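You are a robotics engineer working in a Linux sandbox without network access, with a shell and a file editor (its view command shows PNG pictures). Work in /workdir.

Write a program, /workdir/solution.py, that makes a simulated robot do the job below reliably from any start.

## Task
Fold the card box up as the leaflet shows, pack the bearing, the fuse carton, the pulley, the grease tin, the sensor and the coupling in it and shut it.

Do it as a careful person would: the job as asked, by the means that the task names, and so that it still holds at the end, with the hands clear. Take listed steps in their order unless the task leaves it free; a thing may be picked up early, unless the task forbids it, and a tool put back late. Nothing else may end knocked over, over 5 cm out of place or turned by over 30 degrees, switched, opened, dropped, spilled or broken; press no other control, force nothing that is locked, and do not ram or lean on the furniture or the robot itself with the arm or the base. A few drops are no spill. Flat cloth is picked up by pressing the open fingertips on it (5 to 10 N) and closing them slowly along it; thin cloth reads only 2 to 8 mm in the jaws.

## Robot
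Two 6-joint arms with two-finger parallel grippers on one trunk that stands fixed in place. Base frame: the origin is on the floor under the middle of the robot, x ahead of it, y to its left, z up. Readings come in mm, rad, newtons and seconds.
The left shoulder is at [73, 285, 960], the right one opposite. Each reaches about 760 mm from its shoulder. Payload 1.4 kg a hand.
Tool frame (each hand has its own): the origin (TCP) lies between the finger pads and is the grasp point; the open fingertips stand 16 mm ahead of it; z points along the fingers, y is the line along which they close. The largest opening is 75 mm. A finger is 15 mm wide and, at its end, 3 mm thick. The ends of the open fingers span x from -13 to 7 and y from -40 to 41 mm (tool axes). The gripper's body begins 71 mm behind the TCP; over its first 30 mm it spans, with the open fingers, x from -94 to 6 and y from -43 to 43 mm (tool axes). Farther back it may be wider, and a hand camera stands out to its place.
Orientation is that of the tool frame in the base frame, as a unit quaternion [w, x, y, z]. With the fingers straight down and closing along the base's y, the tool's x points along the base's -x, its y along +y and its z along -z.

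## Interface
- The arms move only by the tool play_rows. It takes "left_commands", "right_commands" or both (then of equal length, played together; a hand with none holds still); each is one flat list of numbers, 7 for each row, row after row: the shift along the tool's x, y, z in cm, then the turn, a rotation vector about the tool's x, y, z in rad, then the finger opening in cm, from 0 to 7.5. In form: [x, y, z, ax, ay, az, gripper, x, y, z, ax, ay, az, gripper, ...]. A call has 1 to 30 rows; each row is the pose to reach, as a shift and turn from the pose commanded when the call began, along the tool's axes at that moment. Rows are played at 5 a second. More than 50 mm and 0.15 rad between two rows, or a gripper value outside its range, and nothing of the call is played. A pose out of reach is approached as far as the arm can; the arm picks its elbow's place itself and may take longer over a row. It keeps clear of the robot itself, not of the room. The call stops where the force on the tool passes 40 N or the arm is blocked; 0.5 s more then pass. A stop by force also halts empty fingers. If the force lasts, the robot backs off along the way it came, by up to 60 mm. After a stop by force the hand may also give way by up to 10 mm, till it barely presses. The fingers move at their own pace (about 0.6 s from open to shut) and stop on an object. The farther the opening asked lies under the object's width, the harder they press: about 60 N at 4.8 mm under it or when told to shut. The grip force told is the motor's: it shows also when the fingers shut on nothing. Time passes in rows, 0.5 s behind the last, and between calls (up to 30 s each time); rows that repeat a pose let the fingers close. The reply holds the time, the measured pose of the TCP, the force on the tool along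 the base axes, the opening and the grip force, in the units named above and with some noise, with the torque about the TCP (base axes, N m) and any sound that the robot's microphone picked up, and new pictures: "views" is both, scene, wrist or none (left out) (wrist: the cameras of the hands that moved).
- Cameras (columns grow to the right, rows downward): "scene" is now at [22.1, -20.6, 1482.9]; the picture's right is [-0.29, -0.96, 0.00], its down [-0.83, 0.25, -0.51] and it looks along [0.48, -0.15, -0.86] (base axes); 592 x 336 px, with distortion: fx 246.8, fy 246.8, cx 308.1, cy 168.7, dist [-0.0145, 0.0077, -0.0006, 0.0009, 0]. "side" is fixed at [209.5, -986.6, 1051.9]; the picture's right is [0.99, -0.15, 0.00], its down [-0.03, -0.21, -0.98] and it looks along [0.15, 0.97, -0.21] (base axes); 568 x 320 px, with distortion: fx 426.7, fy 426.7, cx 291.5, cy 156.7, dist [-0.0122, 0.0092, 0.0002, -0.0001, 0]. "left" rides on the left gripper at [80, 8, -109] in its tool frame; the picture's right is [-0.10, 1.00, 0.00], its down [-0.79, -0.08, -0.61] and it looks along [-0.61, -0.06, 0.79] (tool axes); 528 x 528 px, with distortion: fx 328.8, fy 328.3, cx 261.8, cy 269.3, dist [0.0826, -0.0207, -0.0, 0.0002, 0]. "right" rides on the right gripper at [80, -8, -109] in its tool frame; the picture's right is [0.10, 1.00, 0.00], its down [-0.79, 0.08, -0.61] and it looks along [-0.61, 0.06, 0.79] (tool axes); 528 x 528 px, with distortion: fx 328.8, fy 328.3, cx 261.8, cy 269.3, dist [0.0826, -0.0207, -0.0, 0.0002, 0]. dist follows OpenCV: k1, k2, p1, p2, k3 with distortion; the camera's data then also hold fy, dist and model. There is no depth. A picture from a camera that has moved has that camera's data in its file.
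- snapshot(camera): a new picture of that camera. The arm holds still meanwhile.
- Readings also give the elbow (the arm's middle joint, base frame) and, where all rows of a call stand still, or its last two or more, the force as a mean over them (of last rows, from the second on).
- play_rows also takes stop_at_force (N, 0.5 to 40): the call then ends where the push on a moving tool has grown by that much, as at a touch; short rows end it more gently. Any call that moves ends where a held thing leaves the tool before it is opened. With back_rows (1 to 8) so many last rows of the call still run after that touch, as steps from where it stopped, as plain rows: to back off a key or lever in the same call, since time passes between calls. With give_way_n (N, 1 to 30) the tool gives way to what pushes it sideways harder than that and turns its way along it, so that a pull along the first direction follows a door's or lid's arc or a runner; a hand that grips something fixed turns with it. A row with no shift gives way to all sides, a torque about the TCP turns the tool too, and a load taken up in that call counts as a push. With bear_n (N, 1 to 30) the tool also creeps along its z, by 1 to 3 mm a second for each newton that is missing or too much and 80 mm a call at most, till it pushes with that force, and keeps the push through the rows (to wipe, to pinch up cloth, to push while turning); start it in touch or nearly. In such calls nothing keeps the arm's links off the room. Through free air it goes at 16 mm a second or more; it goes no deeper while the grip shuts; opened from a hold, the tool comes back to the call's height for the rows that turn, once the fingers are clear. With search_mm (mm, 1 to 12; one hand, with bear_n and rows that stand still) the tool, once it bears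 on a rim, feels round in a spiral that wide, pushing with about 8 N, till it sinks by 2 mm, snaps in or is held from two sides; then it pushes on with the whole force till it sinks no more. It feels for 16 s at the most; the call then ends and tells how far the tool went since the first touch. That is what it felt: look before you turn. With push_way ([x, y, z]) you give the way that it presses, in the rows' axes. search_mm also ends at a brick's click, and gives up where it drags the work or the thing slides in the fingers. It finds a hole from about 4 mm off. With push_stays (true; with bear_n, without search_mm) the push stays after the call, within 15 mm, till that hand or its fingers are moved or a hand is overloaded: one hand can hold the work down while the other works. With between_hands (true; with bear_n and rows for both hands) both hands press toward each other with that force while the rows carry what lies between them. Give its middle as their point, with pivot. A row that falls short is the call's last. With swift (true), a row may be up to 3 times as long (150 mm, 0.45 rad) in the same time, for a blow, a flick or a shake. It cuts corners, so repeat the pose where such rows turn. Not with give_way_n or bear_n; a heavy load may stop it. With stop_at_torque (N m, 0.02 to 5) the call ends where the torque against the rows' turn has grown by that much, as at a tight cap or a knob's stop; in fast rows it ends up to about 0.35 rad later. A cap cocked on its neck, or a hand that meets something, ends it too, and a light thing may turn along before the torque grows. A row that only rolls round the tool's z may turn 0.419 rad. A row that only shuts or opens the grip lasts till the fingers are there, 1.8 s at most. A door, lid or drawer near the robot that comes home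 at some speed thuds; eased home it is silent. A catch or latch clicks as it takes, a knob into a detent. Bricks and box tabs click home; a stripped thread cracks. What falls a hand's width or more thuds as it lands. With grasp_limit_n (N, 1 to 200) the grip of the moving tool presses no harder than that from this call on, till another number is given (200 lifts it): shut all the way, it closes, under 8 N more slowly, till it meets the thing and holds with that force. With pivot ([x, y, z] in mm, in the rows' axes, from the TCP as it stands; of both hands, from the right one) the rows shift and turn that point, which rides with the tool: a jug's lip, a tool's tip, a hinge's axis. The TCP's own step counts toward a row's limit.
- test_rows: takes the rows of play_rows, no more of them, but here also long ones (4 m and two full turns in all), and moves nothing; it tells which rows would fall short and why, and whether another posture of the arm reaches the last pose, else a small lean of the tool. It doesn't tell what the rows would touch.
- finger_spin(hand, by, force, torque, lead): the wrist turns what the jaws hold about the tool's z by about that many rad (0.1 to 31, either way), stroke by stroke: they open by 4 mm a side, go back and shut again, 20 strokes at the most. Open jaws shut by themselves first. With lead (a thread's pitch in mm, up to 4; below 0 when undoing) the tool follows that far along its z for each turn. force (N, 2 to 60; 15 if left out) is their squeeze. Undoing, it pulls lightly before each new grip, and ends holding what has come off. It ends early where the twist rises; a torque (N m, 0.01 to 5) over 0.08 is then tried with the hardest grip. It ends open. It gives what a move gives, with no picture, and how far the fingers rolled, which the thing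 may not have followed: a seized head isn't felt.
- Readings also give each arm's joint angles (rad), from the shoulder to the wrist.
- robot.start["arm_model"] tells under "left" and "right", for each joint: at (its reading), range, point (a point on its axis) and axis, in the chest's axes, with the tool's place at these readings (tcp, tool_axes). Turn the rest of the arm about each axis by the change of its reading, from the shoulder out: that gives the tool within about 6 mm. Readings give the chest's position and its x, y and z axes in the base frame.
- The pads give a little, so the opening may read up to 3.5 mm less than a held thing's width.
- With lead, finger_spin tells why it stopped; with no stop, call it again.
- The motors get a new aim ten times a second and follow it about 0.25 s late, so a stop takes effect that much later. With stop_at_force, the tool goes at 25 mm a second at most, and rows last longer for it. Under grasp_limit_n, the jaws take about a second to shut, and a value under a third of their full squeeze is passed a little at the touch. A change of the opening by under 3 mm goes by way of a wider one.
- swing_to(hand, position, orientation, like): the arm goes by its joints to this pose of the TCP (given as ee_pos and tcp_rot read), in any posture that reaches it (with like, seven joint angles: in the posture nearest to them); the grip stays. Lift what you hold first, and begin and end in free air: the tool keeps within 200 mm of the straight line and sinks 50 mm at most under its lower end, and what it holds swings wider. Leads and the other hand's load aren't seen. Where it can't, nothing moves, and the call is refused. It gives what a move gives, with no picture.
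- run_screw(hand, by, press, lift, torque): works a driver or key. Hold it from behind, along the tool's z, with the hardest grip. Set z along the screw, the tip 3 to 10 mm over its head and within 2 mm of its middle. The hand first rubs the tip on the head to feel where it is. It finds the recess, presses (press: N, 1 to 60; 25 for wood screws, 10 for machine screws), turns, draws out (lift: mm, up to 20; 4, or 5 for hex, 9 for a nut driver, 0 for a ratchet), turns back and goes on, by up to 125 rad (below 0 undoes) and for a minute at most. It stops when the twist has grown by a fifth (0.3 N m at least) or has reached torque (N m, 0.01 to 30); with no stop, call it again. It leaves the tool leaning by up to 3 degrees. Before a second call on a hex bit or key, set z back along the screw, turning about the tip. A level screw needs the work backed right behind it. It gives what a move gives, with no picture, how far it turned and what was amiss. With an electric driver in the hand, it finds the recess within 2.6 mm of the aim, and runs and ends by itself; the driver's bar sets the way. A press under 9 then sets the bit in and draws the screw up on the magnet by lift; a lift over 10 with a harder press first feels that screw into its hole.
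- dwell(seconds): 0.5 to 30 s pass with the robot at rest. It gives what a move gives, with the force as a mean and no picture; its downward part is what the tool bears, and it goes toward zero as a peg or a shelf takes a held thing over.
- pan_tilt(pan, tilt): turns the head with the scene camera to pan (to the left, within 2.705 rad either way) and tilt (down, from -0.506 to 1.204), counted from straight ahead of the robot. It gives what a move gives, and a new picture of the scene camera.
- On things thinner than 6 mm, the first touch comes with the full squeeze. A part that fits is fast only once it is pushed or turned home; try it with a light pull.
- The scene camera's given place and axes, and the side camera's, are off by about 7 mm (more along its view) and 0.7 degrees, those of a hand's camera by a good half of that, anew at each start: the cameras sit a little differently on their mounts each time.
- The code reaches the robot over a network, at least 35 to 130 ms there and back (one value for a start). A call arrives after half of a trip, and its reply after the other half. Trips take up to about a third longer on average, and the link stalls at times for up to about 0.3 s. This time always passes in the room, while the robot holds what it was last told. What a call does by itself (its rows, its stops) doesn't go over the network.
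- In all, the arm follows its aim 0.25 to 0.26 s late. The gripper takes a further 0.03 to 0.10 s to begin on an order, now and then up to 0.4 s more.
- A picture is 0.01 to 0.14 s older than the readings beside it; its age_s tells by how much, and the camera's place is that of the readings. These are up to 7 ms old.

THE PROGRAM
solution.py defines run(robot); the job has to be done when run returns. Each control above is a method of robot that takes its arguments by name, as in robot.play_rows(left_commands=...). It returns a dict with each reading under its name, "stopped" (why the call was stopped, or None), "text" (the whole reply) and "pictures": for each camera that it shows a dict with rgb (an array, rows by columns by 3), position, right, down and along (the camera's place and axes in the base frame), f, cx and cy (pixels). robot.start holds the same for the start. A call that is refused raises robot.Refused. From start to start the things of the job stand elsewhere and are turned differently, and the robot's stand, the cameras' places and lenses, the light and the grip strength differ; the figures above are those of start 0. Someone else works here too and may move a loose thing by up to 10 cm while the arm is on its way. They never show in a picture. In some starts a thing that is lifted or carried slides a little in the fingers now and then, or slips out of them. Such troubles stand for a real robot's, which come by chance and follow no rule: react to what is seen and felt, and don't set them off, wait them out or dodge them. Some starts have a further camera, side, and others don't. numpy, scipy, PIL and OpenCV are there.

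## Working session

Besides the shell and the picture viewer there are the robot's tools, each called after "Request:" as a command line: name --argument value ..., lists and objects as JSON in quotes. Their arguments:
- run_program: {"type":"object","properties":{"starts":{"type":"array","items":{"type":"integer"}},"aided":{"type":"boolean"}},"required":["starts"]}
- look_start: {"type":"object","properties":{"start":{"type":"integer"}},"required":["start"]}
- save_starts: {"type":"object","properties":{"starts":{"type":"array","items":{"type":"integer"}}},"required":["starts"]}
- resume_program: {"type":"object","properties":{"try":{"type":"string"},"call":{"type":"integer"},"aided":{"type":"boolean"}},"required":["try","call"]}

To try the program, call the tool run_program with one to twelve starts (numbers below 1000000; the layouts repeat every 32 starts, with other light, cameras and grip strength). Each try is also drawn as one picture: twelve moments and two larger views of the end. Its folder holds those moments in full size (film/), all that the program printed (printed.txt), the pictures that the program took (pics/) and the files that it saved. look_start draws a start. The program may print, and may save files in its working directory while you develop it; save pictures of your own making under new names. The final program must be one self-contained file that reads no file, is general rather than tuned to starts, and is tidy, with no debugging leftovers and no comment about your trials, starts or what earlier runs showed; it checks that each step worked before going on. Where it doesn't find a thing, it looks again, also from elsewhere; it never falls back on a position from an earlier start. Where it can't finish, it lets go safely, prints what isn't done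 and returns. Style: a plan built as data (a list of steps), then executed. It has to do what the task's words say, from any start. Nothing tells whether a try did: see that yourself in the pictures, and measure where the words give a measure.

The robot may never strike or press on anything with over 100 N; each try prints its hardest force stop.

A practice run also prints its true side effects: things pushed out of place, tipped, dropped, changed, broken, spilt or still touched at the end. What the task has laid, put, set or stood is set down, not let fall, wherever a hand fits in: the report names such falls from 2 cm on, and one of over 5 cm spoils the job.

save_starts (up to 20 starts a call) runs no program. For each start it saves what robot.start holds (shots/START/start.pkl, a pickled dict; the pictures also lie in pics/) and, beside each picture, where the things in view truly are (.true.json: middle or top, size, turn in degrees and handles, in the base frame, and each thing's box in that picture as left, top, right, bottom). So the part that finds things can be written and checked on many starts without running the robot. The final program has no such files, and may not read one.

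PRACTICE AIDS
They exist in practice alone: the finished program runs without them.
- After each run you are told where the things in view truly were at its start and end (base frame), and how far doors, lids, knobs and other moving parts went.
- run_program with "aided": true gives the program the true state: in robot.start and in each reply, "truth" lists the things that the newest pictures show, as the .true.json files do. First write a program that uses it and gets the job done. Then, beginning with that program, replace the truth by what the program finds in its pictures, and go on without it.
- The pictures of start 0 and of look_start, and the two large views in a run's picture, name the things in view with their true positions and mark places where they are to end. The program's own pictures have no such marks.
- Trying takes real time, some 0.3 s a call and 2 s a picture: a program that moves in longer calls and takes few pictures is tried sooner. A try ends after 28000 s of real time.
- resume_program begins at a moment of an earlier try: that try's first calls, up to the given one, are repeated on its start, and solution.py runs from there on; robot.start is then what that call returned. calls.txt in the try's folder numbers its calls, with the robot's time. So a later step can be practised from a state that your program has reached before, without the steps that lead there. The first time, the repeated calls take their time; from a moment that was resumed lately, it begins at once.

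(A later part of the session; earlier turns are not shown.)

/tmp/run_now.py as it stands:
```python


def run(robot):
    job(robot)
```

```bash
cd /workdir; wc -l src/*.py dev/*.py; cat dev/x_dev.py; cat dev/mk.sh
```

```text
   168 src/a_math.py
   109 src/b_box.py
    62 src/c_shape.py
   369 src/d_see.py
   117 src/e_things.py
    96 src/f_move.py
   218 src/g_cell.py
   238 src/h_look.py
   704 src/i_fold.py
   133 src/j_pack.py
    57 src/k_plan.py
    11 dev/an1.py
    13 dev/an2.py
    67 dev/base0.py
   195 dev/c_see0.py
    37 dev/cal1.py
    30 dev/cal2.py
    39 dev/cal3.py
    36 dev/cal4.py
    13 dev/cal5.py
   221 dev/e_exp.py
    39 dev/fake.py
    60 dev/flat.py
    19 dev/grip.py
    35 dev/lib.py
    37 dev/maps.py
    17 dev/mont.py
    20 dev/ortho0.py
    27 dev/ortho1.py
    30 dev/stations.py
    13 dev/t1.py
    14 dev/t2.py
    17 dev/t3.py
    18 dev/t4.py
    13 dev/t5.py
    31 dev/t_kin.py
    14 dev/tips.py
   119 dev/x_dev.py
  3456 total


import pickle, os, sys, time, glob
from PIL import Image
np.set_printoptions(precision=1, suppress=True, linewidth=200)
TRUTH = {'side_r': 'right side', 'side_l': 'left side', 'ear_fr': 'right front ear', 'ear_fl': 'left front ear', 'ear_br': 'right back ear', 'ear_bl': 'left back ear', 'front': 'front wall', 'top': 'wall top', 'inner': 'inner wall', 'back': 'back wall', 'lid': 'lid', 'wing_r': 'right lid wing', 'wing_l': 'left lid wing', 'tuck': 'lid flap'}
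SHORT = {'card box ' + v: k for k, v in TRUTH.items()}
LOG = []
def log(*a):
    with open('log.txt', 'a') as f: print(*a, file=f)
def ints(v): return '[' + ' '.join(str(int(round(a))) for a in v) + ']'


class Dev(Cell):
    calls = 0; time = 0; truth = []; known = {}; box = None

    def call(self, name, **kw):
        r = super().call(name, **kw); self.calls += 1
        extra = [l for l in r['text'].split('\n') if not l.startswith(('time_s', 'left_', 'right_', 'chest', 'head pan', 'taken', 'stops so')) and 'joints allow' not in l]
        if extra: log('   !!', self.calls, str(extra)[:200])
        self.truth = r.get('truth', [])
        self.known = {**self.known, **{SHORT[t['name']]: t['now'] for t in self.truth if t['name'] in SHORT}}
        for t in self.truth:
            if t['name'] == 'card box': self.box = [*t['centre'], t['yaw'], t['tilt']]
        if 'time_s' in r: self.time = r['time_s']
        return r

    def settle(self, hand):
        a = self.arms[hand]; e = a.q - a.goal; d = lambda: a.kin.forward(a.q)[0] - a.kin.forward(a.goal)[0]; d0 = d()
        super().settle(hand); log('   settle', hand, ints(e * 1000), ints(a.lead * 1000), d0, d())

    def told(self, folds=None):
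        now = {SHORT[t['name']]: t['now'] for t in self.truth if t['name'] in SHORT}
        return ' '.join(f'{k}:{v:.0f}' for k, v in now.items() if abs(v) > 1.5 and k not in self.world.locked and (not folds or k in folds)) + (f' box {ints(self.box)}' if self.box else '')


class DevLookout(Lookout):
    def picture(self, camera):
        pic = super().picture(camera); c = self.cell; d = c.reply['pictures'][camera]
        if not os.environ.get('DRY'):
            pickle.dump(dict(camera=camera, data={k: v for k, v in d.items() if k != 'rgb'}, jpg=cv2.imencode('.png', d['rgb'])[1], slack=pic.slack, truth=c.truth, x=self.world.x.copy(), P=np.float32(self.world.P), locked=self.world.locked,
                q={h: a.q.copy() for h, a in c.arms.items()}, width={h: a.width for h, a in c.arms.items()}, kin={h: self.world.kin[h].__dict__ for h in HANDS}), open(f'p{c.calls:03d}_{camera}.pkl', 'wb'))
        return pic

    def glance(self, hand):
        p = self.world.pose
        try: super().glance(hand)
        finally: log('   glance', self.cell.calls, hand, self.world.pose - p)

    def survey(self, folds=()):
        c = self.cell; c.known = {}; super().survey(folds); A = self.world.angles()
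        log(f'SURVEY {c.calls} t {c.time:.0f} cpu {time.process_time():.0f}', ints(self.world.pose), c.box and self.world.pose - np.array(c.box)[[0, 1, 3]], ' '.join(f'{k}:{v:.0f}' + (f'({c.known[k]:.0f})' if k in c.known else '') for k, v in A.items() if k not in self.world.locked and (abs(v) > 3 or abs(c.known.get(k, 0)) > 3)), 'lying', len(c.lying), 'packed', len(c.packed))
        if not os.environ.get('DRY'):
            keep = dict(calls=c.calls, world={k: v for k, v in self.world.__dict__.items() if k != 'kin'}, kin={h: self.world.kin[h].__dict__ for h in HANDS}, blocks=c.blocks, tray=tuple(self.tray),
                        lying={k: tuple(v) for k, v in c.lying.items()}, packed={k: tuple(v) for k, v in c.packed.items()}, arms={h: {k: v for k, v in a.__dict__.items() if k not in ('world', 'kin')} for h, a in c.arms.items()})
            pickle.dump(keep, open(f'state_{c.calls}.pkl', 'wb'))


def felt(c, hand):
    a = c.arms[hand]; J = a.kin.levers(a.q)
    return c.world.box()[0].T @ np.linalg.lstsq(J / STIFFNESS[:, None] / FRICTION[:, None], (a.told - a.q - a.lead - a.trim) / FRICTION, rcond=None)[0]


class DevFolder(Folder):
    def note(self, what, way):
        c = self.cell; log(f'  {c.calls} {what} at', ints(c.at(self.hand)[0]), 'err', ints(self.error(way)), 'felt', ints(felt(c, self.hand)), f'w {c.arms[self.hand].width:.1f}', *(('hold', ints(c.at(self.holder)[0] - self.holding.p)) if self.holder else ()), c.told())

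    def engage(self, hand, choice, hold, first):
        w = pick(first, choice)
        log(f'> {self.cell.calls} {hand} p', ints(w.p), 'z', ints(w.R[:, 2] * 100), 'x', ints(w.R[:, 0] * 100), *(('hold', ints(hold.p), ints(hold.R[:, 2] * 100), ints(hold.R[:, 0] * 100), round(hold.force[2])) if hold else ()))
        super().engage(hand, choice, hold, first)

    def station(self, judge, fair=2.6):
        def spy():
            v = judge(); tried.append(f'{ints(self.world.pose)}{v[0]:.1f}'); return v
        tried = []; t = time.process_time()
        try: return super().station(spy, fair)
        finally: log('  station', *tried[:12], len(tried), f'{time.process_time() - t:.1f}s')


class DevPacker(Packer):
    def note(self, what, hand, way):
        c = self.cell; log(f'  {c.calls} {what} {hand} at', ints(c.at(hand)[0]), 'err', ints(c.at(hand)[0] - way.p), 'z', ints(way.R[:, 2] * 100), f'w {c.arms[hand].width:.1f}')


def make(robot, path=None):
    if not path: c = Dev(robot)
    else:
        d = pickle.load(open(path, 'rb')); c = Dev.__new__(Dev); c.robot = robot; c.reply = robot.start; c.heard = ''; c.load = None; kin = {}
        for h in HANDS: kin[h] = Kinematics.__new__(Kinematics); kin[h].__dict__.update(d['kin'][h])
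        c.world = World(kin); c.world.__dict__.update(d['world']); c.calls = d['calls']; c.arms = {}; c.blocks = d['blocks']
        c.lying, c.packed = ({k: Sighting(*v) for k, v in d[n].items()} for n in ('lying', 'packed'))
        for h in HANDS:
            a = c.arms[h] = Arm.__new__(Arm); a.__dict__.update(d['arms'][h]); a.world = c.world; a.kin = kin[h]
            if robot.start['time_s'] > 0:
                q = a.q.copy(); a.read(robot.start)
                if np.abs(q - a.q).max() > .004: print('REPLAY DIFFERS', h, (a.q - q) * 1000); a.relax()
    l = DevLookout(c); f = DevFolder(c, l); p = DevPacker(c, l, f)
    if path: l.tray = Sighting(*d['tray'])
    def noted(step):
        def action(): log('==', step.what); step.action()
        return step._replace(action=action)
    return c, l, f, p, [noted(s) for s in build_plan(c, f, p)]


def job(robot, path=None, upto=None):
    c, l, f, p, plan = make(robot, path)
    global print
    say = print
    def print(*a): log('##', *a)
    if upto: plan = plan[:[s.what for s in plan].index(upto) + 1]
    try:
        if not path:
            l.get_bearings(); l.calibrate(); log('calibrated', c.calls, c.time, {k: ints(v.foot) for k, v in c.lying.items()}, l.tray); l.survey()
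        execute(plan, c, l, f); say('DONE', c.calls, c.time)
    except Trouble as e:
        say('FAILED', e, c.calls, c.time); log('FAILED', e)
    finally:
        print = say
#!/bin/bash
cd /workdir; cat > /tmp/run_now.py; cat src/*.py dev/x_dev.py /tmp/run_now.py > solution.py; python3 -m py_compile solution.py
```

```bash
cd /workdir; cat src/a_math.py src/b_box.py src/c_shape.py
```

```text
import re
from collections import Counter, namedtuple
from functools import partial
from itertools import product

import numpy as np
import cv2
from scipy.ndimage import gaussian_filter1d, maximum_filter1d
from scipy.sparse import coo_matrix
from scipy.sparse.csgraph import dijkstra
from scipy.spatial.distance import cdist
from scipy.spatial.transform import Rotation

HANDS = ('left', 'right')
OTHER = {'left': 'right', 'right': 'left'}
EX, EY, EZ = np.eye(3)
TIP = np.array([1.0, 0.0, 16.0])    # middle of the shut fingertips, tool frame (mm)
DOWN = np.diag([-1.0, 1.0, -1.0])   # fingers down, camera toward the robot


class Trouble(Exception):
    """A step did not work."""


class NoWay(Trouble):
    """A motion was not begun, as no way was found for it."""


def vec(*v):
    """A vector, or an array of vectors where the parts are arrays."""
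    return np.stack(np.broadcast_arrays(*v), -1).astype(float)


def col(a):
    return np.asarray(a, float)[..., None]


def unit(v):
    return v / np.linalg.norm(v, axis=-1, keepdims=True)


def dot(a, b):
    return (a * b).sum(-1)


def apply(R, v):
    return (R @ col(v))[..., 0]


def inv(R):
    return np.swapaxes(R, -1, -2)


def turn(w):
    """Rotation matrix of a rotation vector."""
    return cv2.Rodrigues(np.asarray(w, float))[0]


def rotvec(R):
    return Rotation.from_matrix(R).as_rotvec()


def about(axis, angle):
    """Rotation matrices about one axis (rad)."""
    x, y, z = axis
    K, a = np.array([[0, -z, y], [z, 0, -x], [-y, x, 0]]), col(col(angle))
    return np.eye(3) + np.sin(a) * K + (1 - np.cos(a)) * (K @ K)


def rx(deg):
    return about(EX, np.radians(deg))


def ry(deg):
    return about(EY, np.radians(deg))


def rz(deg):
    return about(EZ, np.radians(deg))


def sin(deg):
    return np.sin(np.radians(deg))


def cos(deg):
    return np.cos(np.radians(deg))


def wrap(a):
    return (a + np.pi) % (2 * np.pi) - np.pi


def grid(*choices):
    """Every combination of the choices, as one flat array for each."""
    return [a.ravel() for a in np.meshgrid(*[np.array(c, float) for c in choices], indexing='ij')]


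def aim(z, x):
    """Tool axes with the fingers along z and the camera side toward x."""
    z, x = np.broadcast_arrays(unit(z), x)
    x = unit(x - z * col(dot(x, z)))
    return np.stack([x, np.cross(z, x), z], -1)


class Kinematics:
    """Closed-form kinematics of one arm, with the link lengths taken from its arm model."""
    JOINTS = [0, 1, 3, 4, 5, 6]

    def __init__(self, start, hand):
        model = start['arm_model'][hand]
        self.side = 1.0 if hand == 'left' else -1.0
        self.limits = np.array(model['range'], float)[self.JOINTS]
        points = np.array(model['point'], float)[self.JOINTS] + start['chest position']
        axes = np.array(model['axis'], float)[self.JOINTS]
        tcp = np.array(model['tcp'], float) + start['chest position']
        R1, R2, R3, R4, _, R = self._frames(np.array(model['at'], float)[self.JOINTS])
        wrist = points[4] + axes[4] * dot(points[5] - points[4], axes[4])
        self.foot = vec(points[0, 0], points[0, 1], points[1, 2])
        self.links = [Q.T @ d * vec(1, 0, 1) for Q, d in (
            (R1, points[1] - self.foot), (R2, points[2] - points[1]), (R3, points[3] - points[2]),
            (R4, wrist - points[3]), (R, tcp - wrist))]

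    def _frames(self, q):
        q1, q2, q3, q4, q5, q6 = np.moveaxis(q, -1, 0)
        R1 = about(EZ, -self.side * q1)
        R2, R3, R4 = R1 @ about(EY, [q2, q2 + q3 - np.pi / 2, q2 + q3 + q4 - np.pi])
        R5 = R4 @ about(EX, self.side * (q5 - np.pi / 2))
        return R1, R2, R3, R4, R5, R5 @ about(EZ, self.side * q6) @ DOWN

    def chain(self, q):
        """TCP, tool axes, and a point and the direction of each joint axis."""
        R1, R2, R3, R4, R5, R = self._frames(q)
        steps = [Q @ link for Q, link in zip((R1, R2, R3, R4, R), self.links)]
        shoulder, elbow, knuckle, wrist, tcp = self.foot + np.cumsum(steps, 0)
        points = [self.foot + 0 * tcp, shoulder, elbow, knuckle, wrist, wrist]
        axes = [-self.side * R1[..., 2], R1[..., 1], R1[..., 1], R1[..., 1], self.side * R4[..., 0], self.side * R5[..., 2]]
        return tcp, R, np.stack(points, -2), np.stack(axes, -2)

    def forward(self, q):
        return self.chain(q)[:2]

    def levers(self, q, point=TIP):
        """How a point of the tool moves with each joint (one row for each)."""
        tcp, R, points, axes = self.chain(q)
        return np.cross(axes, (tcp + R @ point)[..., None, :] - points)

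    def margin(self, q):
        return np.minimum(q - self.limits[:, 0], self.limits[:, 1] - q).min(-1)

    def inverse(self, p, R):
        """Joint angles for a TCP pose, and how far inside their ranges they are (below 0: out of reach)."""
        offset, upper, fore, neck, tool = self.links
        x, y, z = np.moveaxis(p - R @ tool - self.foot, -1, 0)
        heading = np.arctan2(y, x)
        M = about(EZ, -heading) @ R @ DOWN
        pitch = np.arctan2(M[..., 0, 2], M[..., 2, 2])
        lean = -np.arcsin(np.clip(M[..., 1, 2], -1, 1))
        roll = np.arctan2(M[..., 1, 0], M[..., 1, 1])
        d = vec(np.hypot(x, y), 0, z) - offset - about(EY, pitch) @ neck
        a, b, c = np.linalg.norm(upper), np.linalg.norm(fore), np.linalg.norm(d, axis=-1)
        spare = (a + b - c - 4) / 100
        c = np.clip(c, abs(a - b) + 1, a + b - 1e-3)
        slope = lambda v: np.arctan2(v[..., 0], v[..., 2])
        q2 = slope(d) - np.arccos((a * a + c * c - b * b) / (2 * a * c)) - slope(upper)
        q3 = wrap(slope(unit(d) * col(c) - about(EY, q2) @ upper) - slope(fore) - q2) + np.pi / 2
        q = vec(-self.side * heading, q2, q3, wrap(pitch + np.pi - q2 - q3), self.side * lean + np.pi / 2, self.side * roll)
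        return q, np.minimum(spare, self.margin(q))


# ---------------------------------------------------------------------------------------------
# The card box. Box frame: origin on the table under the middle of the base, x to the box's
# right, y toward its lid, z up. Outlines are those of the flat blank (mm, anticlockwise).
# ---------------------------------------------------------------------------------------------
CARD = 3.0
TABLE = 740.0


def mirrored(outline):
    return [(-x, y) for x, y in outline[::-1]]


def symmetric(half):
    return half + mirrored(half)


SIDE = [(91.5, -73), (140.7, -73), (140.7, 73), (91.5, 73)]
FRONT_EAR = [(95, -73), (95, -133), (129, -133), (138.5, -112), (138.5, -73)]
BACK_EAR = [(95.5, 73), (138.5, 73), (138.5, 112), (130, 131), (95.5, 131)]
WING = [(88, 132), (95, 133.5), (105, 139), (118, 158), (128, 178), (128, 247), (88, 264.4)]
# name: (parent, point on the crease, axis that the fold turns about, outline)
PANELS = {
    'base': (None, None, None, symmetric([(91.5, -76.5), (91.5, 76.5)])),
    'side_r': ('base', (91.5, 0), -EY, SIDE),
    'side_l': ('base', (-91.5, 0), EY, mirrored(SIDE)),
    'ear_fr': ('side_r', (0, -73), -EX, FRONT_EAR),
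    'ear_fl': ('side_l', (0, -73), -EX, mirrored(FRONT_EAR)),
    'ear_br': ('side_r', (0, 73), EX, BACK_EAR),
    'ear_bl': ('side_l', (0, 73), EX, mirrored(BACK_EAR)),
    'front': ('base', (0, -76.5), -EX, symmetric([(93, -125.7), (93, -76.5)])),
    'top': ('front', (0, -125.7), -EX, symmetric([(89.5, -132.5), (89.5, -125.7)])),
    'inner': ('top', (0, -132.5), -EX, symmetric([(86.5, -177.7), (89.3, -132.5)])),
    'back': ('base', (0, 76.5), EX, symmetric([(92, 76.5), (92, 125.7)])),
    'lid': ('back', (0, 125.7), EX, symmetric([(88, 125.7), (88, 270)])),
    'wing_r': ('lid', (88, 0), -EY, WING),
    'wing_l': ('lid', (-88, 0), EY, mirrored(WING)),
    'tuck': ('lid', (0, 270), EX, symmetric([(82.5, 270), (71, 312)])),
}
NAMES = list(PANELS)
FOLDS = NAMES[1:]
TABS = [(35, -181), (65, -181)]
ROLLED = dict(side_r=90, side_l=90, ear_fr=90, ear_fl=90, front=90, top=84, inner=96)    # the folds that the tabs lock


def panel_poses(angles):
    """(R, t) of every panel in the box frame, for fold angles in degrees (0 where not given)."""
    poses = {'base': (np.eye(3), np.zeros(3))}
    for name in FOLDS:
        parent, point, axis, _ = PANELS[name]
        R, t = poses[parent]
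        Q, c = turn(axis * np.radians(angles.get(name, 0.0))), vec(*point, CARD / 2)
        poses[name] = (R @ Q, t + R @ (c - Q @ c))
    return poses


def on_panel(name, angles, x, y, z=CARD / 2):
    """Where the point (x, y, z) of the flat blank lies once it is folded."""
    R, t = panel_poses(angles)[name]
    return R @ vec(x, y, z) + t


def carried_by(fold):
    """The panels that move when this crease is folded."""
    names = [fold]
    for name in FOLDS:
        if PANELS[name][0] in names:
            names.append(name)
    return names


BOUNDS = np.array([[[*np.min(o, 0), 0], [*np.max(o, 0), CARD]] for *_, o in PANELS.values()])


def block_gaps(centres, low, high):
    """Distance of points from a block; below 0 inside it."""
    d = np.maximum(low - centres, centres - high)
    return np.sqrt(np.square(np.maximum(d, 0)).sum(-1)) + np.minimum(d.max(-1), 0)


def card_gap(balls, angles, touching=(), fingers=0):
    """Least distance of spheres (box frame) from the card; the first few may touch the panels named."""
    least = np.full(balls.shape[:-2], np.inf)
    for bounds, (name, (R, t)) in zip(BOUNDS, panel_poses(angles).items()):
        part = balls[..., fingers if name in touching else 0:, :]
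        least = np.minimum(least, (block_gaps((part[..., :3] - t) @ R, *bounds) - part[..., 3]).min(-1))
    return least


class Crease:
    """One crease in the box frame, as the folds before it have placed it."""

    def __init__(self, fold, angles):
        parent, point, axis, outline = PANELS[fold]
        R, t = panel_poses(angles)[parent]
        self.origin, self.axis, self.up = R @ vec(*point, CARD / 2) + t, R @ axis, R[:, 2]
        self.out = np.cross(self.up, self.axis)
        self.along = R @ np.abs(axis)

    def way(self, angle):
        """The direction in which the panel stands from its crease at that angle."""
        return self.out * col(cos(angle)) + self.up * col(sin(angle))

    def at(self, angle, radius, place):
        return self.origin + col(radius) * self.way(angle) + col(place) * self.along

    def angle(self, p):
        return np.degrees(np.arctan2((p - self.origin) @ self.up, (p - self.origin) @ self.out))


# ---------------------------------------------------------------------------------------------
# The robot's shape, as spheres (x, y, z, radius)
# ---------------------------------------------------------------------------------------------
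def _finger():
    """One finger, a flat fin; y counts outward from its pad."""
    balls = []
    for height, reach, thick in ((1.5, 3, 3), (7, 10, 4), (14, 17, 5), (22, 26, 6.5), (31, 36, 8.5),
                                 (42, 48, 12), (54, 70, 16), (67, 86, 22)):
        for x in np.linspace(6.5 - thick / 2, -reach, 2 + int(reach / max(thick, 9))):
            balls.append((x, thick / 2, TIP[2] - height, thick / 2))
    return np.array(balls)


FINGER = _finger()
PALM = np.array([(x, y, -81, 15) for x in (-82, -57, -32, -7) for y in (-31, -10, 10, 31)]
                + [(-44, 0, z, 31) for z in (-100, -125, -150, -175)] + [(-84, 0, -95, 18)]
                + [(x, 0, -109, 9) for x in (0, 20, 40, 60)] + [(84, 0, -113, 22)], float)
PLATE = (vec(-100, -460, 838), vec(172, 460, 895))   # the slab that the arms stand on
NOTHING = vec(0, 0, -1e4, 1)


def placed(balls, p, R):
    """Spheres moved by one pose, or by each of many."""
    centres = balls[..., :3] @ inv(R) + p[..., None, :]
    return np.concatenate([centres, np.broadcast_to(balls[..., 3:], (*centres.shape[:-1], 1))], -1)


def fingers(width):
    finger = FINGER + [0, width / 2, 0, 0]
    return np.vstack([finger, finger * [1, -1, 1, 1]])


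def body(kin, q, width):
    """Spheres of a whole arm: the fingers first, then the rest of the hand, the wrist and the links."""
    p, R, points, axes = kin.chain(q)
    _, shoulder, elbow, knuckle, wrist, _ = np.moveaxis(points, -2, 0)
    out = kin.side * axes[..., 4, :]
    arm = [(wrist, 38), (wrist + 42 * out, 37), (wrist + 78 * out, 37), (knuckle, 46), (elbow, 62)]
    arm += [(knuckle + (elbow - knuckle) * t, 44) for t in (.15, .3, .45, .6, .8)]
    arm += [(elbow + (shoulder - elbow) * t, 46) for t in (.25, .5, .75, 1)]
    arm = np.stack([vec(*np.moveaxis(centre, -1, 0), radius) for centre, radius in arm], -2)
    return np.concatenate([placed(np.vstack([fingers(width), PALM]), p, R), arm], -2)


def thinned(balls):
    """One flat list of spheres, without those that nearly repeat another."""
    balls = balls.reshape(-1, 4)
    cells = np.round(balls / vec(*[np.maximum(balls[:, 3] / 3, 6)] * 3, 3))
    return balls[np.unique(cells, axis=0, return_index=True)[1]]


def gap(balls, others):
    """Least distance of a set of spheres, or of each of many sets, from a list of others."""
    flat = balls.reshape(-1, 4)
    return ((cdist(flat[:, :3], others[:, :3]) - others[:, 3]).min(1) - flat[:, 3]).reshape(balls.shape[:-1]).min(-1)


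def plate_gap(arm):
    """Least distance of an arm's spheres from the slab; its upper arm stands on it."""
    return (block_gaps(arm[..., :-4, :3], *PLATE) - arm[..., :-4, 3]).min(-1)
```

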